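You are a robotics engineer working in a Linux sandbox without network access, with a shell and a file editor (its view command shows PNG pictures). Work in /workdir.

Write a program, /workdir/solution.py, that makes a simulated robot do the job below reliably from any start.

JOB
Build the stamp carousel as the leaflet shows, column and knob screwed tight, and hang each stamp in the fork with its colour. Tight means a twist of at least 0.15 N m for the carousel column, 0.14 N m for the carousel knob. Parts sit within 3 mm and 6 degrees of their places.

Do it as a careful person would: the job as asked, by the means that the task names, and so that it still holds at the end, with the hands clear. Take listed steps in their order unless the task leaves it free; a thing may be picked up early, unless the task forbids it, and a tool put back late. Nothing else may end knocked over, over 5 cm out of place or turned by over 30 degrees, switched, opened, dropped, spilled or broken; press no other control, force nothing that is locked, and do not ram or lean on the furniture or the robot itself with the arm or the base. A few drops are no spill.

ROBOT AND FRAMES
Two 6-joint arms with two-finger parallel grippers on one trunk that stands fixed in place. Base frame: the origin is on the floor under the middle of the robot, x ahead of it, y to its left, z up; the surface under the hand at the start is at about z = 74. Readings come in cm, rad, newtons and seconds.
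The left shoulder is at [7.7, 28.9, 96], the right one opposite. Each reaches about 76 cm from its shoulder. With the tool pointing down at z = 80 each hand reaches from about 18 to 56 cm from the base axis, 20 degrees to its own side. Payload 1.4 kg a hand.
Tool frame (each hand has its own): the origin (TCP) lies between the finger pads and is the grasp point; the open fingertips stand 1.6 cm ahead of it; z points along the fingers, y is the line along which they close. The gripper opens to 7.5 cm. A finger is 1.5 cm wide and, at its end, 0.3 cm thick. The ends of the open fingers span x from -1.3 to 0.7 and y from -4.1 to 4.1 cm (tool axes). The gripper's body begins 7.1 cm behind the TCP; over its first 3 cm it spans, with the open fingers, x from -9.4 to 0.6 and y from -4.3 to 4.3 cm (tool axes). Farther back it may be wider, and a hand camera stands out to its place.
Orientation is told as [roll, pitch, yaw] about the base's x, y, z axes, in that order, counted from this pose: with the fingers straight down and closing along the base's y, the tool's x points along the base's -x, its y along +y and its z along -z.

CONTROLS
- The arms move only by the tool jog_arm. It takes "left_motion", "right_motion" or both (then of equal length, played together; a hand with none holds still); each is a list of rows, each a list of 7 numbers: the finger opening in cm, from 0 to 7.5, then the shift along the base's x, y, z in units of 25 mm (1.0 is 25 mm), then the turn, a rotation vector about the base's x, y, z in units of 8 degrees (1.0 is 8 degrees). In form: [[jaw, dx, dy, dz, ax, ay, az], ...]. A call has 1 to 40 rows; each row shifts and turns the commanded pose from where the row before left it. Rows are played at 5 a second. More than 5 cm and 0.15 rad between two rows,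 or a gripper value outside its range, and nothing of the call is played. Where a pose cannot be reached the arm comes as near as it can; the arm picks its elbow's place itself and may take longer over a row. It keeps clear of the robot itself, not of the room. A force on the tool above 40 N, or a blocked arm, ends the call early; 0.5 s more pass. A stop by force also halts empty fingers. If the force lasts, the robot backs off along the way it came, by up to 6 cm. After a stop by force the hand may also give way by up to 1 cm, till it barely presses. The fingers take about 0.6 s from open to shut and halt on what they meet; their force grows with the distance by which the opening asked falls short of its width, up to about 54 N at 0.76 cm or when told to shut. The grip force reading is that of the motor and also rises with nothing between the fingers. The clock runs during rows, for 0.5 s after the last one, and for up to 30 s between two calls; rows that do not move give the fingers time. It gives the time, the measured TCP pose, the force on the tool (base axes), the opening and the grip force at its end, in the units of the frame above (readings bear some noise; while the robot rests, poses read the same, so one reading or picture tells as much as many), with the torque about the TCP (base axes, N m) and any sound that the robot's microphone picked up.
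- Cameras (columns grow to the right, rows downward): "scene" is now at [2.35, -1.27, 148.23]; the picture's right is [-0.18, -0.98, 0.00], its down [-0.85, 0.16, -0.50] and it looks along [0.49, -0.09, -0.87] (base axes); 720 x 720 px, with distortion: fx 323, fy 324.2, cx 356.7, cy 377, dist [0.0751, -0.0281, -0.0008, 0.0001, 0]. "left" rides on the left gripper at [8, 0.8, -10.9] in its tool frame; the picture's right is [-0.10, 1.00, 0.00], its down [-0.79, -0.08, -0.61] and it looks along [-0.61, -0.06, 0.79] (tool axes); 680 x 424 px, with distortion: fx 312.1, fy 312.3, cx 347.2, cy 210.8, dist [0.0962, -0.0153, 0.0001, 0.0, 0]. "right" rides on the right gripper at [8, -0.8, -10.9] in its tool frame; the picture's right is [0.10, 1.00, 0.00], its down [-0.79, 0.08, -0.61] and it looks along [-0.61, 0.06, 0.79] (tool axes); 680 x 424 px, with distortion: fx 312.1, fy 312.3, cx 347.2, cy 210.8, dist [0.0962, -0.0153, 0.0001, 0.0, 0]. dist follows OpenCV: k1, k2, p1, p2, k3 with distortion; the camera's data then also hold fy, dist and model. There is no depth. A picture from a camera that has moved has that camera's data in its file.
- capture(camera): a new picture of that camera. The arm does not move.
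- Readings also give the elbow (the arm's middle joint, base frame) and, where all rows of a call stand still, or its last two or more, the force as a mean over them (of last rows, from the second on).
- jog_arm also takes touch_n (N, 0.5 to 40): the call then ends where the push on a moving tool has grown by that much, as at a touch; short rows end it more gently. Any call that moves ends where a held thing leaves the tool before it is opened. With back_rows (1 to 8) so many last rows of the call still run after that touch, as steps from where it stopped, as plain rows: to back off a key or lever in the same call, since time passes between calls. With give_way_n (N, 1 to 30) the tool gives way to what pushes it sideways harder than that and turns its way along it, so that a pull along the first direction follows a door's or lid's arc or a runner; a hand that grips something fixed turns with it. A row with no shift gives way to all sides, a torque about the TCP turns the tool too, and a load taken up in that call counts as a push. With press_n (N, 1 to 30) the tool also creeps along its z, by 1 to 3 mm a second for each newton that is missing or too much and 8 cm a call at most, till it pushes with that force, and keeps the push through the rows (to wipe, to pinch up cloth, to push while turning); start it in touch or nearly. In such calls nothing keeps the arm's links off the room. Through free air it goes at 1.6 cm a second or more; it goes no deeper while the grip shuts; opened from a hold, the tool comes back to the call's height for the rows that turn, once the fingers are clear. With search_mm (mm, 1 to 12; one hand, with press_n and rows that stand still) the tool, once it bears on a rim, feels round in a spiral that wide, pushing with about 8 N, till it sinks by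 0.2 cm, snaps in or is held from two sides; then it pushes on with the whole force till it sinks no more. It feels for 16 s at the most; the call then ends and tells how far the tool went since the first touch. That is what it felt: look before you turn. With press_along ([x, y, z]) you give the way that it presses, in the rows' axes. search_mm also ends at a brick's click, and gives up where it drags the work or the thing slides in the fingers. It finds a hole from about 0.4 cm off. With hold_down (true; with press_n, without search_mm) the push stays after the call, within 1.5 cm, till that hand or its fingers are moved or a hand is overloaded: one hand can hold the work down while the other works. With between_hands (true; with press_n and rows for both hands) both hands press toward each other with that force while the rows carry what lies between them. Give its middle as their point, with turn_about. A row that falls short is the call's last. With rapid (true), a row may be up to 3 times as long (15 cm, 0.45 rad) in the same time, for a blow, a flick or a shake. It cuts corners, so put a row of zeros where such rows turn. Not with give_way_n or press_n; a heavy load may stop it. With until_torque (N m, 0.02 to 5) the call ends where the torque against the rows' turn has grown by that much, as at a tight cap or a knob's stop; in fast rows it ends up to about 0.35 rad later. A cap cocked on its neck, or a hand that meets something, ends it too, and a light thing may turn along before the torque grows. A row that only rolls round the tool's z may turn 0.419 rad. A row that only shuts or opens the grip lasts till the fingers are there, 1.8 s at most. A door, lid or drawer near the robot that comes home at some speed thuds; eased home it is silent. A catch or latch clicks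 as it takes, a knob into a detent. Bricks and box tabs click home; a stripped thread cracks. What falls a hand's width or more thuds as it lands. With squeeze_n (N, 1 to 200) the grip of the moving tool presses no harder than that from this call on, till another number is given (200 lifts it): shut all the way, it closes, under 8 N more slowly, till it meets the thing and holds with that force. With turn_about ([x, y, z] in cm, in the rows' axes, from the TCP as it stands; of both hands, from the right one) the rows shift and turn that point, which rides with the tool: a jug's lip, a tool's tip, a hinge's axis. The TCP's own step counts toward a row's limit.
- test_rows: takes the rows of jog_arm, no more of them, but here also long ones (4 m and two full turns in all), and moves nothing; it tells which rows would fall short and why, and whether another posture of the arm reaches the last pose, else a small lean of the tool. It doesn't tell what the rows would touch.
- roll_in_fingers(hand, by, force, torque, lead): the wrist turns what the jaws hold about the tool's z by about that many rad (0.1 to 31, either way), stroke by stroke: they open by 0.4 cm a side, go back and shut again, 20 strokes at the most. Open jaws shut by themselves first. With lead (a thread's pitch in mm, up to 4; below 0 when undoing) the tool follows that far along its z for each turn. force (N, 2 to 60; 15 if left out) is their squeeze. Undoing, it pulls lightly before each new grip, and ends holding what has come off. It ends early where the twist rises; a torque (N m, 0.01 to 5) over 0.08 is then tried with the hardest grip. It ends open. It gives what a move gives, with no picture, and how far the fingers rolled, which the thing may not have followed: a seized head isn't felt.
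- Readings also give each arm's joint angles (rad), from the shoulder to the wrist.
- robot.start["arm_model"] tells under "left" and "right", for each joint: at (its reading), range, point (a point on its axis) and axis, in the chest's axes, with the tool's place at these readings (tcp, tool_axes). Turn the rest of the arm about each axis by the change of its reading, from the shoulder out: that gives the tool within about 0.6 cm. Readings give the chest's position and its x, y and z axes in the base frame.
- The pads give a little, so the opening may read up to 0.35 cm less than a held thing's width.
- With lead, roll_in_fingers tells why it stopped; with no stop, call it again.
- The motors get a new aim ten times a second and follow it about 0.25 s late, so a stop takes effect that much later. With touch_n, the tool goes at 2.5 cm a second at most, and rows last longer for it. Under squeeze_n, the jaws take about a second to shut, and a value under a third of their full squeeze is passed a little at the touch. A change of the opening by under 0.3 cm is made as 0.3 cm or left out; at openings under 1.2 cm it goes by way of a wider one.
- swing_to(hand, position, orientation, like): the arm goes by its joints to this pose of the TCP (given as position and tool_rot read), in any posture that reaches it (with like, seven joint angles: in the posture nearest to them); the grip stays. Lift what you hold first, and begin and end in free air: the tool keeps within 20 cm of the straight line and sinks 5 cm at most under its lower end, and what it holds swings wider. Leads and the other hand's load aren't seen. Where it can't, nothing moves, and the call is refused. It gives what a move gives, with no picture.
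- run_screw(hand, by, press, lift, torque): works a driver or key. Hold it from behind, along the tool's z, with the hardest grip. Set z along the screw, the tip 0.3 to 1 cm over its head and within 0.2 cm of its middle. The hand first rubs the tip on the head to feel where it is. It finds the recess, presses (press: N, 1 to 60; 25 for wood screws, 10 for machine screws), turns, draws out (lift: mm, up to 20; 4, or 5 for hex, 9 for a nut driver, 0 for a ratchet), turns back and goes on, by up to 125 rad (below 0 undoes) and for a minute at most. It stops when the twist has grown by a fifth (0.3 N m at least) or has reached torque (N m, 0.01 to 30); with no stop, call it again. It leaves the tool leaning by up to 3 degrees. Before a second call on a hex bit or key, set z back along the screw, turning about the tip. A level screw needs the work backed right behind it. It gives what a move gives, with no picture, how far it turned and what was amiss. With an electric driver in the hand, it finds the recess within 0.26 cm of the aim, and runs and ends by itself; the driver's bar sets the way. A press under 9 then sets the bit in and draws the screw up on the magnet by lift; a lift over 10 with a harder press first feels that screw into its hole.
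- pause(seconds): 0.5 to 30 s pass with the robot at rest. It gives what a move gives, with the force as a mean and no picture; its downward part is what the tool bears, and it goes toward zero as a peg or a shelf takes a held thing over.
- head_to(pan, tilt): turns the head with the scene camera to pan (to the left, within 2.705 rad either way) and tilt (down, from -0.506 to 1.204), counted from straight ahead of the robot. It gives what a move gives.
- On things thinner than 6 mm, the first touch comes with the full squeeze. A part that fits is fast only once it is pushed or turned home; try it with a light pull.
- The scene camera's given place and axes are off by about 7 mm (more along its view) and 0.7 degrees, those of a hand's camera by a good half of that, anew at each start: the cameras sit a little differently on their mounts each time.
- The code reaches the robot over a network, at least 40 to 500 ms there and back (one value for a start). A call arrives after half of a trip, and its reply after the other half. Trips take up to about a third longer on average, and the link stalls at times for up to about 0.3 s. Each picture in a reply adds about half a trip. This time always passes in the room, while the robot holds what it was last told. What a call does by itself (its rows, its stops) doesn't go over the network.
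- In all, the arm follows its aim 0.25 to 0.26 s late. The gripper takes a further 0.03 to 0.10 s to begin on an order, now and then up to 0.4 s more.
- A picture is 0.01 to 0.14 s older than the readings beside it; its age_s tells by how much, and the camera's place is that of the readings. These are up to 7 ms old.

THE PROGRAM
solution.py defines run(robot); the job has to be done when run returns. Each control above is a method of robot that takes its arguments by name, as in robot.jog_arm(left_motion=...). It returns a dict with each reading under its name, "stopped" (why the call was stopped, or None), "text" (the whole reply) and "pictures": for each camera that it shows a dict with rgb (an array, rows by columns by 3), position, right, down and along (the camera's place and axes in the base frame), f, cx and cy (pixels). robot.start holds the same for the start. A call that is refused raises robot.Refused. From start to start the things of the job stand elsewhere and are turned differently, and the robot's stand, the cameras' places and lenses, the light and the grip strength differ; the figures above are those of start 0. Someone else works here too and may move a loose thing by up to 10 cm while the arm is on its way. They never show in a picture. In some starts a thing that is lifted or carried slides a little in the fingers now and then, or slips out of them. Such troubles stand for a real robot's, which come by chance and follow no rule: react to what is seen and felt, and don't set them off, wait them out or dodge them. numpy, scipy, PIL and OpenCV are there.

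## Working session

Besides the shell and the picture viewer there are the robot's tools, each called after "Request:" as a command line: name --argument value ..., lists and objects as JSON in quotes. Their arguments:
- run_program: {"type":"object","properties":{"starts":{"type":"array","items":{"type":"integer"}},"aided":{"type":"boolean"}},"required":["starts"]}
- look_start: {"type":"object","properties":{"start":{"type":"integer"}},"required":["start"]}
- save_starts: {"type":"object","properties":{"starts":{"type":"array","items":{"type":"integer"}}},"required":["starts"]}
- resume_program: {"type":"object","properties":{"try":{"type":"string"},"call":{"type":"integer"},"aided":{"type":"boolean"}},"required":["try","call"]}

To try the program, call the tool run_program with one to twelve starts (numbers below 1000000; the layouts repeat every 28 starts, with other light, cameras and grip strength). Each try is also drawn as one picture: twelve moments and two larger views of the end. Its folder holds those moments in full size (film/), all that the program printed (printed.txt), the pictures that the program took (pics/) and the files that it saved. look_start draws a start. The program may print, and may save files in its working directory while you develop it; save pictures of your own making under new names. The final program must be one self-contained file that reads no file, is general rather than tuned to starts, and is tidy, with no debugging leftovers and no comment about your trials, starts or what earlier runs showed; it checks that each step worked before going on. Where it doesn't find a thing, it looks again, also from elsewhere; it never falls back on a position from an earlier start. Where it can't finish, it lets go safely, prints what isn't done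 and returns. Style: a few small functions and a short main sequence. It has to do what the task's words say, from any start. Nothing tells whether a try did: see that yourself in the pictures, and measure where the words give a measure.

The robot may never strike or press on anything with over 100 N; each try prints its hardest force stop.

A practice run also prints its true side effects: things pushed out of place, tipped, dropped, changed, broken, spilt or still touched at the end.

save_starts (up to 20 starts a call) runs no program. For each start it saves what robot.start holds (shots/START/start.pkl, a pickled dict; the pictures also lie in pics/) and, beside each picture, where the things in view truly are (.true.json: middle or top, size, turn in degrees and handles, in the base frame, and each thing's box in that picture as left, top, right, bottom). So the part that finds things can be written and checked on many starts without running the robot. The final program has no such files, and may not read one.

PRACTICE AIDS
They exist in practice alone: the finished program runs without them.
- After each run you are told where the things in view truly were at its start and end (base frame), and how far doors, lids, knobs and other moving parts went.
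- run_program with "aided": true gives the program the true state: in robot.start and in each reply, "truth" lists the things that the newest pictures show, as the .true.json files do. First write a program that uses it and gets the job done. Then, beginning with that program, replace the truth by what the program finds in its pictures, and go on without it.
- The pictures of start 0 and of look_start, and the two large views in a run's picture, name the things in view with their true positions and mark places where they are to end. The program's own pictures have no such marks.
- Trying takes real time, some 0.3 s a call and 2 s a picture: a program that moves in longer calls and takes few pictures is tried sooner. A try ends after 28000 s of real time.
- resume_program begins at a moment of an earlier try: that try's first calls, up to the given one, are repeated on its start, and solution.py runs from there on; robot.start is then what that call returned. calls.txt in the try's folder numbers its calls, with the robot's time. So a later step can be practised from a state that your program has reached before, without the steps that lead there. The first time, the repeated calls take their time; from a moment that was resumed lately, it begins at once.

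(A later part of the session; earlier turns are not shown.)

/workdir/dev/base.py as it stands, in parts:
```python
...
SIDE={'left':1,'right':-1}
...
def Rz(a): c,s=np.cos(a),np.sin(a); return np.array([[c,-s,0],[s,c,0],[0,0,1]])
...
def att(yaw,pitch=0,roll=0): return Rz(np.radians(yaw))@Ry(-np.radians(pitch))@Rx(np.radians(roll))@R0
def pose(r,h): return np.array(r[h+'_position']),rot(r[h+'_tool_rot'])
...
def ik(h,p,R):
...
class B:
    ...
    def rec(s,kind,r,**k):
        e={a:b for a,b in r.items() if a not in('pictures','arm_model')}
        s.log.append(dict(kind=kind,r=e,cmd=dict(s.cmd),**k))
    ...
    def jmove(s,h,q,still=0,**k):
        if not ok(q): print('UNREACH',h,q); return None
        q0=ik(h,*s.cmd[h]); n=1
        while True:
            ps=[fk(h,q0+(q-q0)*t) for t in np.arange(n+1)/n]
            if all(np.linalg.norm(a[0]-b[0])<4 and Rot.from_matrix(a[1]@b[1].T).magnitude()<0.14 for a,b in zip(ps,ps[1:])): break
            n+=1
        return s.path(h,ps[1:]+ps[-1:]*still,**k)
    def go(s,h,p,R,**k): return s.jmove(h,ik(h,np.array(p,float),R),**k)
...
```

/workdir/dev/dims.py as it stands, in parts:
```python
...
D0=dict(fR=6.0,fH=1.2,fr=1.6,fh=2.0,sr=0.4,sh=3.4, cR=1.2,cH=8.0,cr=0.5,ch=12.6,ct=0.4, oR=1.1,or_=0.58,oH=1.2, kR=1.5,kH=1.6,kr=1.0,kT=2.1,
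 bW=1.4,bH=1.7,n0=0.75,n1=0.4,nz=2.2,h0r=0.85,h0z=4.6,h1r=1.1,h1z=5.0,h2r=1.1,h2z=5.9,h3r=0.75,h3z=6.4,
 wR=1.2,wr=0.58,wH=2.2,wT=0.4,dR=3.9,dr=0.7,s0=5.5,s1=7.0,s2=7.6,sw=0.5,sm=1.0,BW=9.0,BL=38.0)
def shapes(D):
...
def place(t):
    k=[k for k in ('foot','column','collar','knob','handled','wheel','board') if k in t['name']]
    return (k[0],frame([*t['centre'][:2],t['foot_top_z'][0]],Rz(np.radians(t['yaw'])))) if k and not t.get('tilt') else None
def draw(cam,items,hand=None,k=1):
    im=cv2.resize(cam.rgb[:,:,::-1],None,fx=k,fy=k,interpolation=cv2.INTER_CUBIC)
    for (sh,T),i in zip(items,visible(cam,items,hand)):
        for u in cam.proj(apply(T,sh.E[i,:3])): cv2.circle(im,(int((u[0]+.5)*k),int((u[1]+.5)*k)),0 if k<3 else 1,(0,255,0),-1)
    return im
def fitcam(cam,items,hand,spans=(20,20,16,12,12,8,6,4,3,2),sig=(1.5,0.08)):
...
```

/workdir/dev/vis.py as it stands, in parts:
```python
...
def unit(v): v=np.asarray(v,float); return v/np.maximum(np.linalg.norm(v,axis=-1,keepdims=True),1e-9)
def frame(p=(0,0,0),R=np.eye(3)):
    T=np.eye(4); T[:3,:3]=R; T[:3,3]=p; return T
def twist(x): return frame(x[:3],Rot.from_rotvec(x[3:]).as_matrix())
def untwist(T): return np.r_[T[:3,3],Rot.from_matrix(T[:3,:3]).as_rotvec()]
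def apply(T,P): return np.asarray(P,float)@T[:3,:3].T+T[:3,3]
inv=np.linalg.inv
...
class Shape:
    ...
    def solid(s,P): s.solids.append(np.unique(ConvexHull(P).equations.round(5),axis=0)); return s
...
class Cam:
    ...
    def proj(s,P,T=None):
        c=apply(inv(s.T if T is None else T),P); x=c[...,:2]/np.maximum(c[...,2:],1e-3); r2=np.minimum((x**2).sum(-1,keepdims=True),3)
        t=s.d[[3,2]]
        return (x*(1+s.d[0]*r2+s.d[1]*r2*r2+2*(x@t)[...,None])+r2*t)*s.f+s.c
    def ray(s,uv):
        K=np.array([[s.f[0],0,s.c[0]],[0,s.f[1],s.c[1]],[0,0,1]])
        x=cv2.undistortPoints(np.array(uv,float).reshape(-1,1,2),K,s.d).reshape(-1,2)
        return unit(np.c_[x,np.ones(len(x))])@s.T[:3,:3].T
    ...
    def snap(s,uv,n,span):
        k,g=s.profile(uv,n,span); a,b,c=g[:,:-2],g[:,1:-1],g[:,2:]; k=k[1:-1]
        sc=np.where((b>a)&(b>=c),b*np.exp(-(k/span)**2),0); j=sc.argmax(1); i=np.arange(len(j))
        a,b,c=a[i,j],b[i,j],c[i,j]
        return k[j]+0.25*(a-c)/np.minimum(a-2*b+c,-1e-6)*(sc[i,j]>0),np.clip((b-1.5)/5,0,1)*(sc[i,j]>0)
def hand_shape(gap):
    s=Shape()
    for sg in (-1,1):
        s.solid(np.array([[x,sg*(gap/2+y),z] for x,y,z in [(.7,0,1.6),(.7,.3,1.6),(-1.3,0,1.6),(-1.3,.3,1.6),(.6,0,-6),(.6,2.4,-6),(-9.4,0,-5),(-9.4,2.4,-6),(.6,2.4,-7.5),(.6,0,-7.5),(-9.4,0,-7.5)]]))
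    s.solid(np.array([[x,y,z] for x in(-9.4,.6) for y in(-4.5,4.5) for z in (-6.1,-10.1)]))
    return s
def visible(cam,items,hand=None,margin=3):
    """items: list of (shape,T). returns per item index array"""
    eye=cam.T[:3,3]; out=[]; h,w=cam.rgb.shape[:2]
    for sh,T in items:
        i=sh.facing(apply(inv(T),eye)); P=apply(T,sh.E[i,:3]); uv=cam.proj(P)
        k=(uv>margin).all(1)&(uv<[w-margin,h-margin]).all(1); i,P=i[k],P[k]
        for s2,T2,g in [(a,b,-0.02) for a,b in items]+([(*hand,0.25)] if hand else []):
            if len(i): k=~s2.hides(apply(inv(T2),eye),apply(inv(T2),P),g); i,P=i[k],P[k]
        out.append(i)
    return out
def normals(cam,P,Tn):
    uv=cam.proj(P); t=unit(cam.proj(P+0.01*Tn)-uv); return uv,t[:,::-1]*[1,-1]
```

View /workdir/view/a.png

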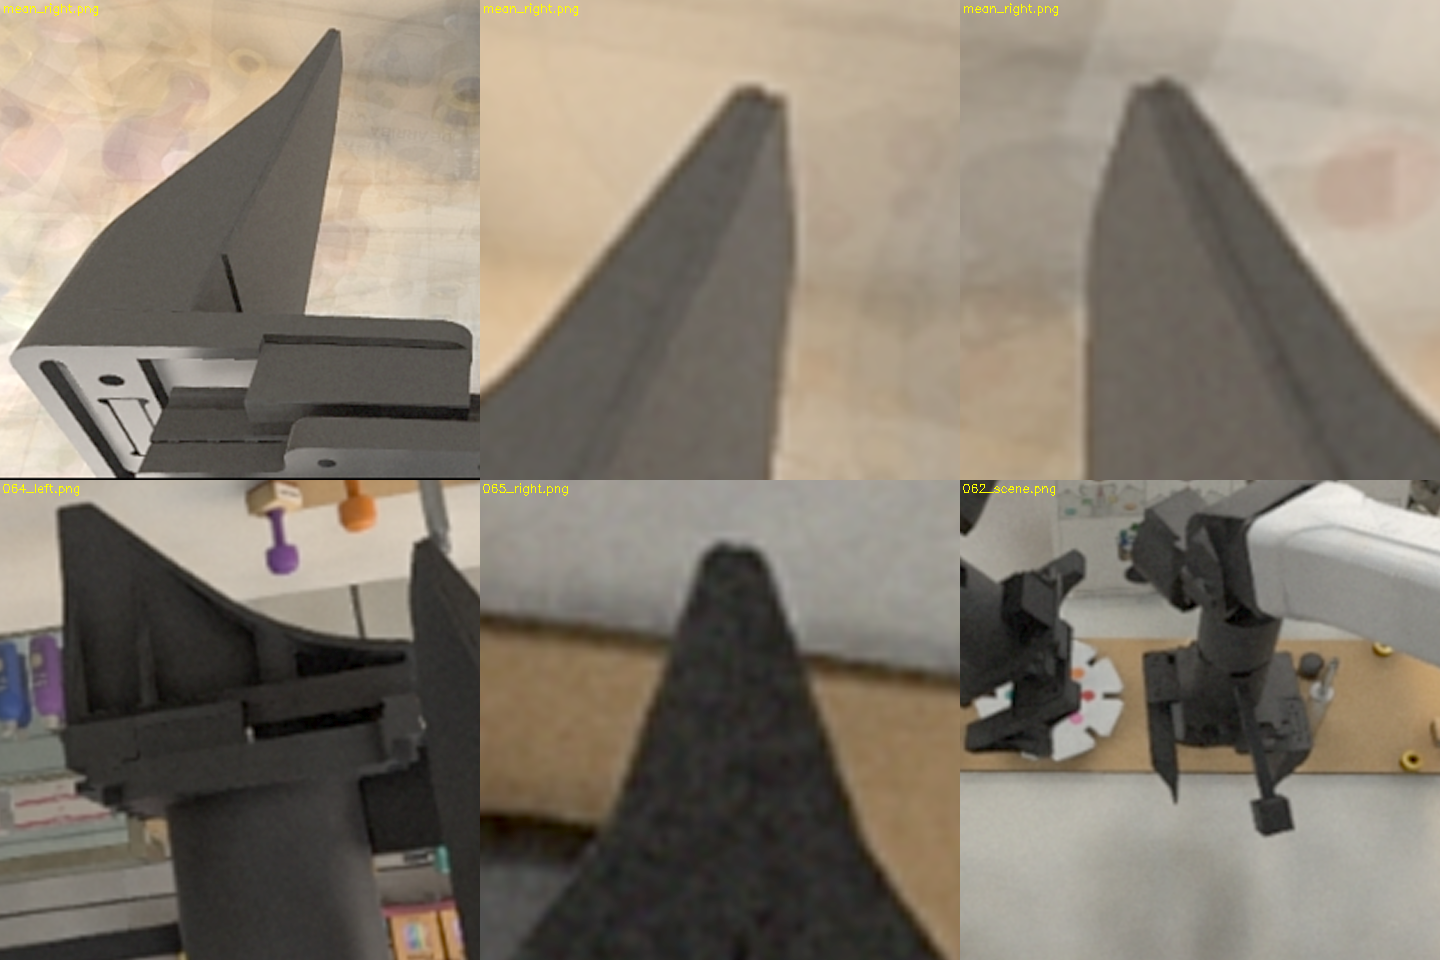

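```bash
cd /workdir/dev; cat > fing2.py <<'E'
from dims import *
cams=[];M={}
for h in SIDE:
    xs=[]
    for s in range(28):
        d=pickle.load(open(f'/workdir/shots/{s}/start.pkl','rb')); c=Cam(d['pictures'][h]); c.h=h; cams.append(c)
        xs.append(untwist(inv(frame(*pose(d,h)))@c.T))
    print(h,np.mean(xs,0).round(4).tolist(),np.std(xs,0)); M[h]=twist(np.mean(xs,0)); print(M[h].round(4).tolist(), Rot.from_matrix(M[h][:3,:3]).as_euler('ZXZ'))
for c in cams: c.T0=M[c.h]; c.T=c.T0.copy(); c.x=np.zeros(6)
c=cams[28]; e=c.T[:3,3]
d=c.ray([(266.2,172.5),(267.5,192),(264.7,220),(246,330)]); far=e+d*((-3.75-e[1])/d[:,1:2]); print(far)
d=c.ray([(426.8,186.5),(421,206),(421,235),(424,330)]); far2=e+d*((3.75-e[1])/d[:,1:2]); print(far2)
d=c.ray([(260,171),(233,206),(135,281),(82,350)]); o=e+d*((0.6-e[0])/d[:,0:1]); print(o)
def model(v):
    # far edge x at z, outer y at z
    P=[];T=[]
    segs=[((v[0],0,1.3),(v[1],0,0.0)),((v[2],0,-0.9),(v[3],0,-2.5)),((.6,v[4],1.4),(.6,v[5],-0.4)),((.6,v[6],-1.2),(.6,v[7],-4.0)),((.6,0.05,v[8]),(.6,.17,v[8]))]
    for sg in(-1,1):
        for (a,b),n in zip(segs,(12,20,16,24,4)):
            a,b=(np.array([a,b])+[0,3.75,0])*[1,sg,1]
            P.append(a+(b-a)*(np.arange(n)[:,None]+.5)/n); T.append(np.tile(unit(b-a),(n,1)))
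    return np.vstack(P),np.vstack(T)
pickle.dump(M,open('mount.pkl','wb'))
E
python3 fing2.py
cat > cal2.py <<'E'
from dims import *
import json
L=pickle.load(open('/workdir/runs/004_start0/log.pkl','rb'))
es=[e for e in L if e['kind']=='pic']; cams=[Cam(e['pic']) for e in es]
c=cams[24]; c.T=pickle.load(open('cams4.pkl','rb'))[24]
Tt=pickle.load(open('cams4.pkl','rb'))[25]@inv(pickle.load(open('mount.pkl','rb'))['right'])
c.T=inv(Tt)@c.T; e=c.T[:3,3]; print(e)
z=np.array([(60,510),(92,504),(150,542),(280,620),(340,637),(410,641),(65,730),(75,790)])-[0,480]
d=c.ray(z/3+[295,150]); print(e+d*((0-e[1])/d[:,1:2]))
E
python3 cal2.py
```

```text
left [8.0118, 0.7909, -10.9418, -0.4966, -0.5472, 1.6014] [0.052 0.047 0.017 0.001 0.001 0.001]
[[-0.0972, -0.787, -0.6092, 8.0118], [0.9953, -0.077, -0.0594, 0.7909], [-0.0002, -0.6121, 0.7908, -10.9418], [0.0, 0.0, 0.0, 1.0]] [-1.474  0.659 -3.141]
right [8.0092, -0.7863, -10.8811, -0.5334, -0.4838, 1.4152] [0.026 0.02  0.019 0.001 0.001 0.001]
[[0.0977, -0.787, -0.6091, 8.0092], [0.9952, 0.0773, 0.0597, -0.7863], [0.0001, -0.612, 0.7908, -10.8811], [0.0, 0.0, 0.0, 1.0]] [-1.668  0.659  3.141]
[[ 0.264 -3.75   1.564]
 [-0.798 -3.75   1.537]
 [-1.768 -3.75   0.606]
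 [-4.177 -3.75  -3.545]]
[[ 0.244  3.75   1.551]
 [-0.892  3.75   1.526]
 [-1.784  3.75   0.38 ]
 [-4.128  3.75  -3.14 ]]
[[ 0.6   -3.902  1.102]
 [ 0.6   -4.315 -1.508]
 [ 0.6   -5.825 -5.088]
 [ 0.6   -5.895 -6.975]]
[ -5.451  27.875 -11.528]
[[ 0.152  0.     1.133]
 [-0.917  0.     1.142]
 [-2.624  0.    -0.492]
 [-6.261  0.    -3.73 ]
 [-7.936  0.    -4.558]
 [-9.909  0.    -5.017]
 [ 0.762  0.    -6.087]
 [ 0.647  0.    -7.955]]
```

```bash
cd /workdir/dev; cat > fing3.py <<'E'
from dims import *
M=pickle.load(open('mount.pkl','rb'));cams=[]
for h in SIDE:
    for s in range(28):
        d=pickle.load(open(f'/workdir/shots/{s}/start.pkl','rb')); c=Cam(d['pictures'][h]); c.h=h; c.s=s; cams.append(c)
        c.T0=frame([8,0.79*SIDE[h],-10.9],M[h][:3,:3]); c.T=c.T0.copy(); c.x=np.zeros(6)
def model(v):
    P=[];T=[]
    segs=[((v[0]-.1,v[9],v[8]),(v[1]+.15,v[9],v[8])),((v[1]-.2,v[9],1.4),(v[2],v[9],0)),((v[2],v[9],0),(v[3],v[9],-2.5)),((v[0],0.05,v[8]),(v[0],.2,v[8])),((v[0],v[4],1.4),(.5,v[5],-0.8)),((.5,v[6],-1.6),(.6,v[7],-4.5))]
    for sg in(-1,1):
        for (a,b),n in zip(segs,(10,14,20,4,16,24)):
            a,b=(np.array([a,b])+[0,3.75,0])*[1,sg,1]
            P.append(a+(b-a)*(np.arange(n)[:,None]+.5)/n); T.append(np.tile(unit(b-a),(n,1)))
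    return np.vstack(P),np.vstack(T)
v=np.array([.25,-.85,-2.15,-3.6,.25,.55,.6,1.85,1.55,0])
# coarse
P,T=model(v)
for c in cams:
    Lg=cv2.GaussianBlur(c.lab[...,0],(0,0),1.2); gx,gy=cv2.Sobel(Lg,-1,1,0),cv2.Sobel(Lg,-1,0,1)
    g=np.arange(-1,1.01,.08); G=np.stack(np.meshgrid(g,g,g),-1).reshape(-1,3)
    uv,n=normals(c,P,T); U=c.proj(P[None]-(G@c.T0[:3,:3].T)[:,None]).round().astype(int); U[...,1]=U[...,1].clip(0,423)
    sc=np.minimum(abs(gx[U[...,1],U[...,0]]*n[:,0]+gy[U[...,1],U[...,0]]*n[:,1]),40).sum(1)
    c.x[:3]=G[sc.argmax()]; c.T=c.T0@twist(c.x)
W=np.diag(1/np.repeat([.3,.005],3)**2)
for span in (4,3,3,2,2,2):
    H=np.eye(len(v))*1; g=np.zeros(len(v)); st=[]
    P,T=model(v)
    for c in cams:
        uv,n=normals(c,P,T); d,w=c.snap(uv,n,span); w=w/(1+(d/(span/3))**2)**2/0.5**2; c.d_=d
        J=np.stack([((c.proj(P,c.T0@twist(c.x+1e-4*e))-uv)*n).sum(1)/1e-4 for e in np.eye(6)],1)
        K=np.stack([((c.proj(model(v+1e-4*e)[0])-uv)*n).sum(1)/1e-4 for e in np.eye(len(v))],1)
        A=inv(J.T@(J*w[:,None])+W); Bm=J.T@(K*w[:,None]); b=J.T@(w*d)-W@c.x
        H+=K.T@(K*w[:,None])-Bm.T@A@Bm; g+=K.T@(w*d)-Bm.T@A@b; st.append((A,Bm,b))
    dv=np.linalg.solve(H,g); v=v+dv
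    for c,(A,Bm,b) in zip(cams,st): c.x+=A@(b-Bm@dv); c.T=c.T0@twist(c.x)
    print(v,np.median(np.abs([c.d_ for c in cams])))
X=np.array([np.r_[c.x[:3],np.degrees(c.x[3:])] for c in cams]); print(X[[0,1,2,28,29,30]]); print(X[:28].mean(0),X[28:].mean(0),X.std(0),abs(X).max(0)); print(np.sqrt(np.diag(A)))
print(np.median([c.d_ for c in cams[28:]],0).round(1))
E
python3 fing3.py
```

```text
[ 0.256 -0.764 -2.176 -3.716  0.318  0.512  0.683  1.786  1.525  0.018] 0.6539815440773964
[ 0.263 -0.709 -2.141 -3.698  0.305  0.501  0.668  1.769  1.488  0.009] 0.09659935534000397
[ 0.268 -0.684 -2.123 -3.686  0.296  0.495  0.66   1.761  1.47   0.005] 0.07990714907646179
[ 0.28  -0.668 -2.108 -3.672  0.292  0.502  0.669  1.771  1.467  0.003] 0.07910963520407677
[ 0.283 -0.669 -2.109 -3.672  0.292  0.504  0.672  1.774  1.469  0.003] 0.07837945222854614
[ 0.284 -0.669 -2.109 -3.672  0.292  0.505  0.674  1.776  1.47   0.004] 0.07785865664482117
[[-0.229  0.184 -0.197  0.107 -0.037  0.12 ]
 [-0.171  0.259  1.013 -0.301  0.047 -0.11 ]
 [ 0.019  0.114  0.962 -0.13   0.367  0.269]
 [-0.018  0.052 -0.1   -0.12   0.114 -0.03 ]
 [-0.172  0.131  0.379 -0.057 -0.171 -0.238]
 [ 0.053 -0.11  -0.174  0.412 -0.138 -0.586]]
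[-0.023  0.291  0.205 -0.065  0.162  0.112] [ 0.039  0.285 -0.095  0.013 -0.073 -0.116] [0.243 0.206 0.484 0.221 0.21  0.26 ] [0.636 0.744 1.022 0.537 0.58  0.643]
[0.039 0.018 0.01  0.001 0.002 0.001]
[-0.1 -0.  -0.  -0.  -0.   0.   0.   0.   0.   0.1  0.   0.   0.   0.1  0.1  0.1  0.1  0.1  0.1  0.1  0.1  0.1  0.1  0.1  0.1  0.1  0.   0.  -0.  -0.  -0.1 -0.  -0.1
 -0.1 -0.1 -0.1 -0.2 -0.2 -0.2 -0.3 -0.2 -0.2 -0.3 -0.3  0.6  0.3  0.  -0.1  0.2  0.2  0.1  0.1  0.1  0.1  0.1  0.  -0.  -0.  -0.  -0.  -0.1 -0.1 -0.1 -0.1  0.   0.
  0.   0.1  0.   0.   0.   0.   0.   0.   0.   0.  -0.   0.   0.   0.  -0.  -0.   0.   0.  -0.  -0.   0.   0.   0.  -0.  -0.  -0.  -0.  -0.  -0.  -0.  -0.   0.   0.1
  0.   0.   0.   0.   0.   0.  -0.  -0.   0.   0.   0.   0.1  0.1  0.2  0.1  0.1  0.1  0.1  0.  -0.  -0.  -0.  -0.  -0.1 -0.1 -0.1 -0.1 -0.2 -0.2 -0.2 -0.3 -0.3 -0.3
 -0.1  0.   0.2  0.4  0.1  0.1  0.1  0.1  0.1  0.1  0.1  0.1  0.   0.  -0.  -0.1 -0.1 -0.1 -0.1 -0.2  0.1  0.   0.   0.   0.   0.   0.   0.   0.   0.   0.  -0.   0.
  0.   0.   0.  -0.   0.   0.   0.   0.   0.   0.   0. ]
```

```bash
cd /workdir/dev; python3 - <<'E'
import re
s=open('fing3.py').read()
s=s.replace("((v[1]-.2,v[9],1.4),(v[2],v[9],0)),((v[2],v[9],0),(v[3],v[9],-2.5))","((v[10],v[9],1.3),(v[2],v[9],0)),((v[2],v[9],0),(v[3],v[9],-2.4))").replace("(v[1]+.15,v[9],v[8])","(-0.3,v[9],v[8])").replace("(.5,v[5],-0.8)),((.5,v[6],-1.6),(.6,v[7],-4.5))","(.62,v[5],-0.5)),((.62,v[6],-1.4),(.62,v[7],-4.2))").replace("v=np.array([.25,-.85,-2.15,-3.6,.25,.55,.6,1.85,1.55,0])","v=np.array([.54,-.41,-1.94,-3.43,.3,.55,.75,1.95,1.6,0,-.85])")
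s=s[:s.rindex('print(np.median')]
open('fing3.py','w').write(s+"pickle.dump({(c.s,c.h):c.T for c in cams},open('mounts.pkl','wb'))\n")
s=open('vis.py').read()
a=s.index('def hand_shape'); b=s.index('def visible')
s=s[:a]+'''def hand_shape(gap):
    s=Shape()
    cuts=[(1.6,-.5,.3),(-1.0,-2.6,.65),(-4.8,-5.5,2.25),(-7.1,-9.4,2.25)]
    for sg in (-1,1):
        for ab in zip(cuts,cuts[1:]): s.solid(np.array([[x,sg*(gap/2+y),z] for z,x0,y1 in ab for x in (x0,.62) for y in (0,y1)]))
    s.solid(np.array([[x,y,z] for x in(-9.4,.6) for y in(-4.5,4.5) for z in (-6.2,-10.1)]))
    return s
'''+s[b:]
open('vis.py','w').write(s)
E
python3 fing3.py
cat > cal3.py <<'E'
from dims import *
import json
L=pickle.load(open('/workdir/runs/004_start0/log.pkl','rb'))
TT=[place(t) for t in json.load(open('/workdir/shots/0/pics/000_scene.true.json'))['things']]
MT=pickle.load(open('mounts.pkl','rb'))
D=dict(D0); D.update(dR=4.15,s0=5.85,s1=7.5,s2=8.15,wT=0.3)
S=shapes(D); items=[(S[k],T) for k,T in TT]
cams=[]
init={'left':[.2,-.15,-.4,-.005,-.02,.045],'right':[-.7,-.1,-.3,.005,.038,-.033],'scene':[-.3,-.2,-.6,-.014,.003,-.007]}
for e in L:
    if e['kind']!='pic': continue
    c=Cam(e['pic']); h=c.h=e['cam']; c.e=e; c.T=c.T0@twist(np.array(init[h]))
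    c.hand=None if h=='scene' else (hand_shape(e['r'][h+'_finger_gap']),inv(MT[0,h]))
    fitcam(c,items,c.hand,spans=(10,8,6,4,4,3),sig=(.5,.02)); cams.append(c)
use=[c for c in cams if c.h!='scene']
keys=list(D); nd=len(keys); no=len(TT); TO=[T for k,T in TT]; xo=np.zeros((no,3))
for span in (5,4,3,2,2,2):
    S=shapes(D); dS=[shapes({**D,k:D[k]+1e-5}) for k in keys]
    items=[(S[k],T) for (k,_),T in zip(TT,TO)]
    N=nd+3*no; H=np.diag(np.r_[np.ones(nd)*100,np.tile([1/.01**2,1/.01**2,1/.003**2],no)]); g=-H@np.r_[np.zeros(nd),xo.ravel()]; st=[]; res=[]
    for c in use:
        vis=visible(c,items,(c.hand[0],c.T@c.hand[1]))
        P=np.vstack([apply(T,s.E[i,:3]) for (s,T),i in zip(items,vis)]); Tn=np.vstack([s.E[i,3:6]@T[:3,:3].T for (s,T),i in zip(items,vis)]); oid=np.concatenate([np.full(len(i),j) for j,i in enumerate(vis)])
        uv,n=normals(c,P,Tn); d,w=c.snap(uv,n,span); res.append(np.median(abs(d[w>.5]))); w=w/(1+(d/(span/3))**2)**2
        df=lambda Q,T=None: ((c.proj(Q,T)-uv)*n).sum(1)/1e-5
        J=np.stack([df(P,c.T@twist(1e-5*e)) for e in np.eye(6)],1)
        K=[df(np.vstack([apply(T,Sx[k].E[i,:3]) for (k,_),T,i in zip(TT,TO,vis)])) for Sx in dS]
        dx,dy=df(P+[1e-5,0,0]),df(P+[0,1e-5,0])
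        for j in range(no): r=P-TO[j][:3,3]; K+=[dx*(oid==j),dy*(oid==j),(dy*r[:,0]-dx*r[:,1])*(oid==j)]
        K=np.stack(K,1)
        A=inv(J.T@(J*w[:,None])+np.eye(6)*1); Bm=J.T@(K*w[:,None]); b=J.T@(w*d); c.cov=A
        H+=K.T@(K*w[:,None])-Bm.T@A@Bm; g+=K.T@(w*d)-Bm.T@A@b; st.append((A,Bm,b))
    dv=np.linalg.solve(H,g)
    for k,x in zip(keys,dv): D[k]+=x
    xo+=dv[nd:].reshape(-1,3); TO=[frame(T[:3,3]+[x[0],x[1],0],Rz(x[2])@T[:3,:3]) for (k,T),x in zip(TT,xo)]
    for c,(A,Bm,b) in zip(use,st): c.T=c.T@twist(A@(b-Bm@dv))
    print(span,np.mean(res))
print({k:round(float(v),3) for k,v in D.items()}); print(abs(xo).max(0))
pickle.dump(D,open('D.pkl','wb'))
M=pickle.load(open('mount.pkl','rb'))
for i,c in enumerate(use):
    Tt=c.T@inv(MT[0,c.h]); Tr=c.T0@inv(frame([8,0.79*SIDE[c.h],-10.9],M[c.h][:3,:3])); x=untwist(inv(Tr)@Tt)
    qt,qr=ik(c.h,Tt[:3,3],Tt[:3,:3]),ik(c.h,Tr[:3,3],Tr[:3,:3])
    print(i,c.h[0],(Tt-Tr)[:3,3].round(2),np.degrees(x[3:]).round(1),np.degrees(qt-qr).round(2) if qt is not None else None,qr.round(2),np.sqrt(np.diag(c.cov))[:3].max().round(2))
ims=[draw(c,items,(c.hand[0],c.T@c.hand[1]),2) for c in (use[1],use[14])]
cv2.imwrite('/workdir/view/a.png',np.vstack([ims[0][:620],ims[1][:560]]))
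E
python3 cal3.py
```

```text
[ 0.409 -0.41  -2.031 -3.533  0.301  0.463  0.613  1.786  1.534  0.002 -0.909] 0.5285743232816458
[ 0.409 -0.41  -1.998 -3.501  0.281  0.444  0.59   1.76   1.492 -0.01  -0.86 ] 0.09803841263055801
[ 0.413 -0.41  -1.978 -3.483  0.27   0.436  0.58   1.749  1.47  -0.015 -0.832] 0.08903423696756363
[ 0.422 -0.41  -1.964 -3.47   0.265  0.44   0.586  1.755  1.464 -0.017 -0.817] 0.08907114714384079
[ 0.426 -0.41  -1.96  -3.465  0.264  0.442  0.588  1.757  1.462 -0.018 -0.811] 0.08739762380719185
[ 0.427 -0.41  -1.957 -3.463  0.263  0.442  0.588  1.757  1.46  -0.018 -0.808] 0.08662335574626923
[[-0.226  0.073 -0.201  0.117 -0.091  0.111]
 [-0.163  0.164  1.    -0.224 -0.033 -0.125]
 [ 0.033  0.01   0.952 -0.089  0.258  0.25 ]
 [-0.025 -0.063 -0.104 -0.13   0.195 -0.001]
 [-0.184  0.026  0.371 -0.023 -0.071 -0.21 ]
 [ 0.048 -0.227 -0.179  0.392 -0.068 -0.561]]
[-0.013  0.188  0.198 -0.019  0.075  0.09 ] [ 0.03   0.177 -0.099  0.038  0.009 -0.093] [0.246 0.211 0.481 0.209 0.163 0.249] [0.654 0.647 1.014 0.549 0.441 0.636]
[0.04  0.019 0.01  0.001 0.003 0.001]
5 0.7128913614153862
4 0.38580884946510197
3 0.2942740833759308
2 0.25686366081237794
2 0.24295962750911712
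2 0.22931606911122798
{'fR': 6.137, 'fH': 0.815, 'fr': 1.575, 'fh': 1.626, 'sr': 0.395, 'sh': 3.327, 'cR': 1.233, 'cH': 7.881, 'cr': 0.492, 'ch': 12.475, 'ct': 0.319, 'oR': 1.059, 'or_': 0.551, 'oH': 1.139, 'kR': 1.423, 'kH': 1.663, 'kr': 0.985, 'kT': 2.054, 'bW': 1.344, 'bH': 1.766, 'n0': 0.776, 'n1': 0.438, 'nz': 2.363, 'h0r': 1.115, 'h0z': 4.645, 'h1r': 1.133, 'h1z': 4.781, 'h2r': 1.133, 'h2z': 5.63, 'h3r': 0.899, 'h3z': 6.17, 'wR': 1.286, 'wr': 0.513, 'wH': 2.127, 'wT': 0.291, 'dR': 4.302, 'dr': 0.786, 's0': 5.922, 's1': 7.705, 's2': 8.342, 'sw': 0.509, 'sm': 1.04, 'BW': 8.921, 'BL': 37.897}
[0.039 0.032 0.001]
0 l [-0.09  0.18 -0.06] [-0.8 -0.8  2.6] [-0.37 -1.42  2.5  -1.92  0.77  2.26] [-0.45  0.81  1.11  1.23  0.    0.  ] 0.02
1 l [-0.02  0.3  -0.05] [-0.8 -0.7  2.5] [-0.18 -1.21  2.24 -1.73  0.76  2.3 ] [-0.47  0.92  1.11  1.1   0.   -0.03] 0.02
2 l [-0.24  0.09 -0.06] [-0.6 -0.6  2.8] [-0.61 -0.77  1.61 -1.45  0.79  2.27] [-0.45  0.59  1.85  0.39  0.   -0.02] 0.02
3 l [-0.03  0.06  0.08] [-0.5 -1.1  2.6] [-0.56 -1.02  0.77 -0.78  0.45  2.07] [-0.2   0.61  1.71  1.31 -0.08 -0.18] 0.14
4 l [-0.33  0.2   0.03] [-0.3 -1.1  2.4] [-0.56 -1.7   1.63 -0.97  0.59  1.86] [-0.27  0.15  2.32  0.69 -0.02 -0.27] 0.07
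5 l [0.08 0.23 0.02] [-1.   0.   2.4] [ 0.05 -1.06  1.16 -0.95  0.47  2.45] [-0.31  0.14  2.34  0.68 -0.01  1.07] 0.04
6 l [ 0.06  0.18 -0.08] [-0.7  0.3  3.1] [ 0.06 -0.8   1.07 -0.96  0.42  2.91] [ 0.04  0.07  2.49  0.53 -0.42  1.42] 0.03
7 l [-0.21 -0.26  0.11] [ 1.  -0.3  2.5] [-0.96 -0.83  0.55 -0.55  0.63  1.53] [-0.25  0.12  2.36  0.68 -0.01 -1.99] 0.04
8 r [-0.42 -0.17 -0.02] [ 0.2  0.6 -2.8] [ 0.16 -0.23  0.55  0.15  0.32 -2.64] [0.55 0.74 1.1  1.31 0.01 0.88] 0.03
9 r [-0.42 -0.16 -0.03] [ 0.   0.6 -2.7] [ 0.08 -0.3   0.76  0.    0.4  -2.67] [0.45 0.99 0.98 1.19 0.01 0.81] 0.02
10 r [-0.29 -0.41 -0.16] [-0.1  0.9 -2.6] [-0.35 -0.04  0.35  0.24  0.8  -2.82] [ 0.57  0.69  1.7   0.46 -0.28  0.72] 0.03
11 r [-0.34 -0.25 -0.26] [-0.   0.7 -3. ] [-0.01  0.13  0.26  0.21  0.44 -2.89] [ 0.51  0.76  1.56  0.46 -0.28  0.65] 0.02
12 r [-0.18 -0.34 -0.19] [ 0.2  0.2 -2.6] [-0.12 -0.12  0.71 -0.31  0.06 -2.67] [ 0.54  0.76  1.13  1.27 -0.02  0.88] 0.03
13 r [-0.24 -0.11  0.04] [-0.5  0.5 -2.7] [ 0.01 -0.14  0.22  0.37  0.51 -2.67] [ 0.24  0.5   1.45  1.22 -0.01  0.08] 0.03
14 r [-0.19 -0.31 -0.31] [-0.6  0.6 -2.7] [-0.44  0.2   0.31  0.07  0.87 -2.99] [ 0.25  0.06  2.34  0.07 -0.03  0.07] 0.02
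15 r [-0.19 -0.08  0.04] [-0.5  0.2 -2.8] [ 0.03 -0.29  0.41  0.09  0.52 -2.73] [ 0.23  0.66  1.2   1.27 -0.01  0.06] 0.03
16 r [-0.19 -0.02  0.06] [-0.8  0.4 -2.7] [-0.08 -0.06  0.02  0.46  0.77 -2.77] [-0.03  0.42  1.9   0.85 -0.01 -0.02] 0.05
17 r [-0.08  0.04 -0.1 ] [ 0.2  0.8 -2.2] [ 0.45  0.55 -0.61  0.81 -0.31 -1.79] [-0.03  0.52  2.    0.44 -0.01 -0.02] 0.06
18 r [-0.09  0.02  0.02] [-0.9  0.2 -2.7] [-0.03 -0.04  0.04  0.21  0.84 -2.78] [-0.03  0.4   1.94  0.83 -0.01 -0.03] 0.05
19 l [ 0.18  0.04 -0.18] [-1.   0.6  2.7] [-0.47 -0.67  1.14 -1.3   1.29  1.91] [-0.51  0.12  1.77  0.85 -0.57  0.92] 0.06
20 l [ 0.18  0.02 -0.19] [-1.   0.6  2.9] [-0.49 -0.65  1.14 -1.33  1.24  2.02] [-0.51  0.12  1.77  0.85 -0.57  0.92] 0.06
21 l [ 0.2   0.04 -0.14] [-1.   0.5  2.9] [-0.44 -0.65  1.03 -1.22  1.22  2.07] [-0.51  0.12  1.77  0.85 -0.57  0.92] 0.06
22 r [-0.24 -0.32 -0.04] [ 0.1  0.5 -2.7] [-0.01 -0.15  0.4   0.19  0.22 -2.7 ] [0.62 0.45 1.58 1.12 0.   0.61] 0.03
23 l [ 0.21  0.04 -0.17] [-1.   0.5  2.8] [-0.42 -0.62  1.06 -1.25  1.19  2.09] [-0.51  0.12  1.77  0.85 -0.57  0.92] 0.06
24 r [-0.24 -0.34 -0.04] [ 0.1  0.5 -2.6] [-0.05 -0.14  0.4   0.21  0.22 -2.69] [0.62 0.45 1.58 1.12 0.   0.61] 0.03
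```

View /workdir/view/a.png

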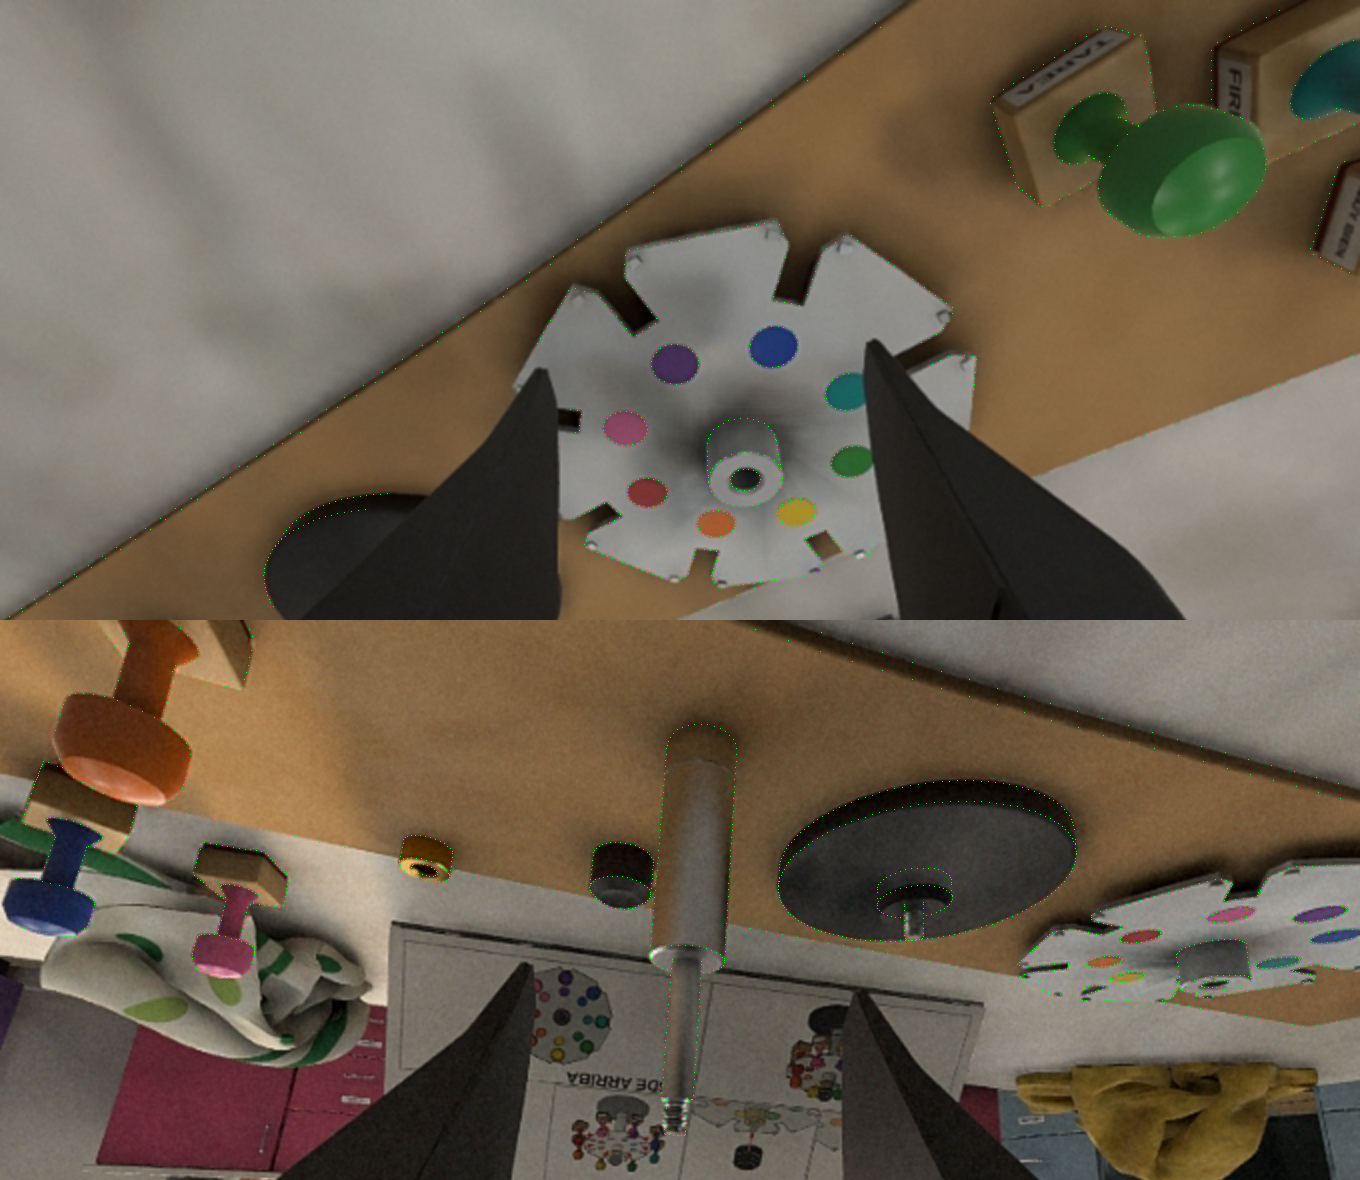

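```bash
cd /workdir; cat dev/base.py > solution.py; cat >> solution.py <<'E'
def run(robot):
    b=B(robot); t0=time.time(); out=[]
    b.go('left',[30,30,98],att(0))
    for h,p,R in (('right',[31,-4,91],att(40)),('right',[58,-32,92],att(0,30)),('left',[31,20,88],att(-30))):
        b.go(h,[p[0],p[1],97],R); b.go(h,p,R); q0=ik(h,*b.cmd[h]); rec=[]
        for k in range(3):
            r=robot.pause(seconds=0.5); rec.append((r['time_s'],q0,ik(h,*pose(r,h)),r[h+'_ft_force'],r[h+'_wrist_torque']))
        for a in np.r_[np.arange(0,4,.4),np.arange(4,-4,-.4),np.arange(-4,2,.4)]:
            q=q0+np.radians(a)*np.array([1,1,-1,1,1,1]); r=b.jmove(h,q); rec.append((r['time_s'],q,ik(h,*pose(r,h)),r[h+'_ft_force'],r[h+'_wrist_torque']))
        for k in (0.5,0.5,1,5):
            r=robot.pause(seconds=k); rec.append((r['time_s'],q,ik(h,*pose(r,h)),r[h+'_ft_force'],r[h+'_wrist_torque']))
        out.append(rec); b.go(h,[p[0],p[1],97],R)
    print(robot.capture(camera='left').keys())
    pickle.dump(out,open('fr.pkl','wb')); print(time.time()-t0)
E
cat > dev/plot.py <<'E'
import numpy as np,cv2
COL=[(0,0,255),(0,160,0),(255,0,0),(0,160,200),(200,0,200),(0,0,0),(200,200,0)]
def panel(series,w=260,h=200,title='',line=True):
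    im=np.full((h,w,3),255,np.uint8); X=np.concatenate([s[0] for s in series]);Y=np.concatenate([s[1] for s in series])
    x0,x1,y0,y1=X.min(),X.max()+1e-9,Y.min(),Y.max()+1e-9
    for k,(x,y) in enumerate(series):
        P=np.c_[10+(np.array(x)-x0)/(x1-x0)*(w-20),h-10-(np.array(y)-y0)/(y1-y0)*(h-30)].astype(np.int32)
        if line: cv2.polylines(im,[P],False,COL[k%7])
        for p in P: cv2.circle(im,tuple(map(int,p)),1,COL[k%7],-1)
    cv2.putText(im,f'{title} x[{x0:.1f},{x1:.1f}] y[{y0:.2f},{y1:.2f}]',(2,12),0,0.38,(0,0,0)); cv2.rectangle(im,(0,0),(w-1,h-1),(128,128,128)); return im
def grid(ims,cols,f='/workdir/view/a.png'):
    while len(ims)%cols: ims.append(ims[0]*0)
    cv2.imwrite(f,np.vstack([np.hstack(ims[i:i+cols]) for i in range(0,len(ims),cols)]))
E
```

```text
(no output)
```

Request:
run_program --starts '[0,3]'

```text
start 0: the program ran to its end; ended at 197 s after 167 calls; force stops 0; side effects: none; picture: runs/005_start0/film.png
truly, at the start (base frame, cm): carousel foot middle [51.0, -9.0, 76.3], turned -90.0 degrees; brass collar middle [58.2, -30.6, 75.2], turned 89.0 degrees; brass collar middle [43.0, -31.2, 75.2], turned -101.0 degrees; red handled stamp middle [29.8, 23.0, 77.2], turned 101.0 degrees; orange handled stamp middle [46.5, -35.5, 77.8], turned -90.0 degrees; yellow handled stamp middle [53.9, 27.2, 77.8], turned -16.0 degrees; green handled stamp middle [46.5, 20.5, 77.8], turned -90.0 degrees; teal handled stamp middle [48.6, 25.1, 77.8], turned -5.0 degrees; blue handled stamp middle [59.8, -43.7, 77.8], turned 57.0 degrees; purple handled stamp middle [42.2, -42.0, 77.8], turned 134.0 degrees; pink handled stamp middle [65.0, -39.9, 77.2], turned 7.0 degrees; carousel wheel middle [51.0, 8.0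, 76.5], turned -90.0 degrees; carousel column middle [47.0, -20.5, 81.4], turned -90.0 degrees; carousel knob middle [55.3, -21.8, 75.6], turned 11.0 degrees; stamp board middle [51.0, -9.0, 75.2], turned -90.0 degrees
truly, at the end (base frame, cm): carousel foot middle [51.0, -9.0, 76.3], turned -90.0 degrees; brass collar middle [58.2, -30.6, 75.2], turned 89.0 degrees; brass collar middle [43.0, -31.2, 75.2], turned -101.0 degrees; red handled stamp middle [29.8, 23.0, 77.2], turned 101.0 degrees; orange handled stamp middle [46.5, -35.5, 77.8], turned -90.0 degrees; yellow handled stamp middle [53.9, 27.2, 77.8], turned -16.0 degrees; green handled stamp middle [46.5, 20.5, 77.8], turned -90.0 degrees; teal handled stamp middle [48.6, 25.1, 77.8], turned -5.0 degrees; blue handled stamp middle [59.8, -43.7, 77.8], turned 57.0 degrees; purple handled stamp middle [42.2, -42.0, 77.8], turned 134.0 degrees; pink handled stamp middle [65.0, -39.9, 77.2], turned 7.0 degrees; carousel wheel middle [51.0, 8.0, 76.5], turned -90.0 degrees; carousel column middle [47.0, -20.5, 81.4], turned -90.0 degrees; carousel knob middle [55.3, -21.8, 75.6], turned 11.0 degrees; stamp carousel leaflet middle [77.4, -12.3, 87.3], turned -85.0 degrees; tea towel middle [79.2, -44.2, 76.6], its own corners [[76.6, -46.5, 74.2], [92.8, -41.9, 74.0], [85.0, -49.7, 75.2], [65.2, -49.0, 74.1]], 17% lying open
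dict_keys(['stopped', 'text', 'taken', 'pictures'])
191.9020607471466

start 3: the program ran to its end; ended at 156 s after 167 calls; force stops 0; side effects: none; picture: runs/005_start3/film.png
truly, at the start (base frame, cm): carousel foot middle [51.0, 1.0, 76.3], turned -90.0 degrees; brass collar middle [54.5, -40.6, 74.6], turned 147.0 degrees; brass collar middle [43.9, -16.2, 75.2], turned 121.0 degrees; red handled stamp middle [43.8, 35.0, 77.8], turned 85.0 degrees; orange handled stamp middle [42.6, -21.7, 77.8], turned 170.0 degrees; yellow handled stamp middle [50.0, 34.1, 77.8], turned -19.0 degrees; green handled stamp middle [28.8, 19.7, 77.2], turned 70.0 degrees; teal handled stamp middle [54.5, 36.9, 77.8], turned 5.0 degrees; blue handled stamp middle [65.3, -30.9, 75.3], turned -35.0 degrees; purple handled stamp middle [46.4, -27.7, 77.8], turned 105.0 degrees; pink handled stamp middle [56.8, -34.8, 77.8], turned 88.0 degrees; carousel wheel middle [51.0, 18.0, 76.5], turned -90.0 degrees; carousel column middle [47.0, -10.5, 81.4], turned -90.0 degrees; carousel knob middle [48.3, -21.3, 75.6], turned -27.0 degrees; stamp board middle [51.0, 1.0, 75.2], turned -90.0 degrees
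truly, at the end (base frame, cm): carousel foot middle [51.0, 1.0, 76.3], turned -90.0 degrees; brass collar middle [54.5, -40.6, 74.6], turned 147.0 degrees; brass collar middle [43.9, -16.2, 75.2], turned 121.0 degrees; red handled stamp middle [43.8, 35.0, 77.8], turned 85.0 degrees; orange handled stamp middle [42.6, -21.7, 77.8], turned 170.0 degrees; yellow handled stamp middle [50.0, 34.1, 77.8], turned -19.0 degrees; green handled stamp middle [28.8, 19.7, 77.2], turned 70.0 degrees; teal handled stamp middle [54.5, 36.9, 77.8], turned 5.0 degrees; blue handled stamp middle [65.3, -30.9, 75.3], turned -35.0 degrees; purple handled stamp middle [46.4, -27.7, 77.8], turned 105.0 degrees; pink handled stamp middle [56.8, -34.8, 77.8], turned 88.0 degrees; carousel wheel middle [51.0, 18.0, 76.5], turned -90.0 degrees; carousel column middle [47.0, -10.5, 81.4], turned -90.0 degrees; carousel knob middle [48.3, -21.3, 75.6], turned -27.0 degrees; tea towel middle [79.2, -34.2, 76.6], its own corners [[76.6, -36.4, 74.2], [92.8, -31.9, 74.0], [85.0, -39.7, 75.2], [65.2, -39.0, 74.1]], 17% lying open; stamp board middle [51.0, 1.0, 75.2], turned -90.0 degrees
dict_keys(['stopped', 'text', 'taken', 'pictures'])
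159.86938953399658
```

```bash
cd /workdir/dev; cat > fr.py <<'E'
from base import *; from plot import *; import glob
ims=[]
for f in sorted(glob.glob('/workdir/runs/*/fr.pkl')):
    out=pickle.load(open(f,'rb'))
    for j in range(6):
        ims.append(panel([(np.degrees([r[1][j]-rec[0][1][j] for r in rec]),np.degrees([r[2][j]-r[1][j] for r in rec])) for rec in out],title=f'q{j}',h=260))
    for r in out[0][:3]+out[0][-5:]: print(r[0],np.degrees(r[2]-r[1]),r[3],r[4])
grid(ims,6)
E
python3 fr.py
```

```text
8.3 [-0.012 -1.26   0.282  0.111  0.732 -0.635] [1.9, -0.4, 0.5] [0.02, 0.04, 0.03]
9.6 [-0.002 -1.273  0.325  0.081  0.732 -0.625] [0.4, 0.5, 1.5] [-0.03, 0.05, 0.03]
10.8 [-0.016 -1.17   0.232  0.185  0.742 -0.639] [0.1, 0.8, 1.9] [0.02, 0.04, 0.07]
55.8 [-0.471 -1.117  0.911 -0.556 -0.818 -0.864] [-2.7, -3.1, -0.5] [0.0, -0.08, 0.01]
57.0 [-0.41  -1.058  0.761 -0.297 -0.796 -0.689] [-2.3, -3.3, -0.9] [0.02, -0.08, 0.03]
58.3 [-0.445 -1.077  0.78  -0.366 -0.689 -0.724] [-1.2, -3.9, -0.7] [-0.01, -0.07, 0.05]
60.1 [-0.425 -1.047  0.71  -0.327 -0.689 -0.704] [-1.7, -3.1, -0.4] [0.02, -0.07, 0.03]
65.9 [-0.362 -0.989  0.563 -0.294 -0.696 -0.755] [-1.6, -1.9, -0.4] [0.01, -0.06, 0.02]
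6.4 [ 0.284 -1.297 -0.163  0.496  0.49  -0.397] [-0.7, -0.4, 1.7] [0.02, 0.07, 0.03]
7.5 [ 0.284 -1.327 -0.094  0.457  0.49  -0.397] [0.2, -0.2, 1.0] [-0.02, 0.03, 0.04]
8.5 [ 0.308 -1.319 -0.083  0.444  0.432 -0.373] [-0.3, -0.7, 0.7] [0.01, 0.05, 0.07]
43.3 [-0.106 -1.394  1.41  -1.112 -0.966 -0.614] [-2.4, -3.0, -0.7] [-0.01, -0.05, 0.05]
44.3 [-0.14  -1.373  1.312 -1.074 -0.624 -0.533] [-2.0, -3.1, -0.9] [-0.01, -0.09, 0.05]
45.4 [-0.13  -1.356  1.286 -1.065 -0.624 -0.523] [-1.5, -3.3, -0.6] [0.01, -0.01, 0.06]
46.9 [-0.131 -1.323  1.235 -1.047 -0.624 -0.524] [-2.6, -2.6, -1.0] [0.0, -0.06, 0.03]
52.5 [-0.113 -1.259  1.114 -0.99  -0.624 -0.505] [-2.4, -2.2, -0.1] [-0.01, -0.03, 0.02]
```

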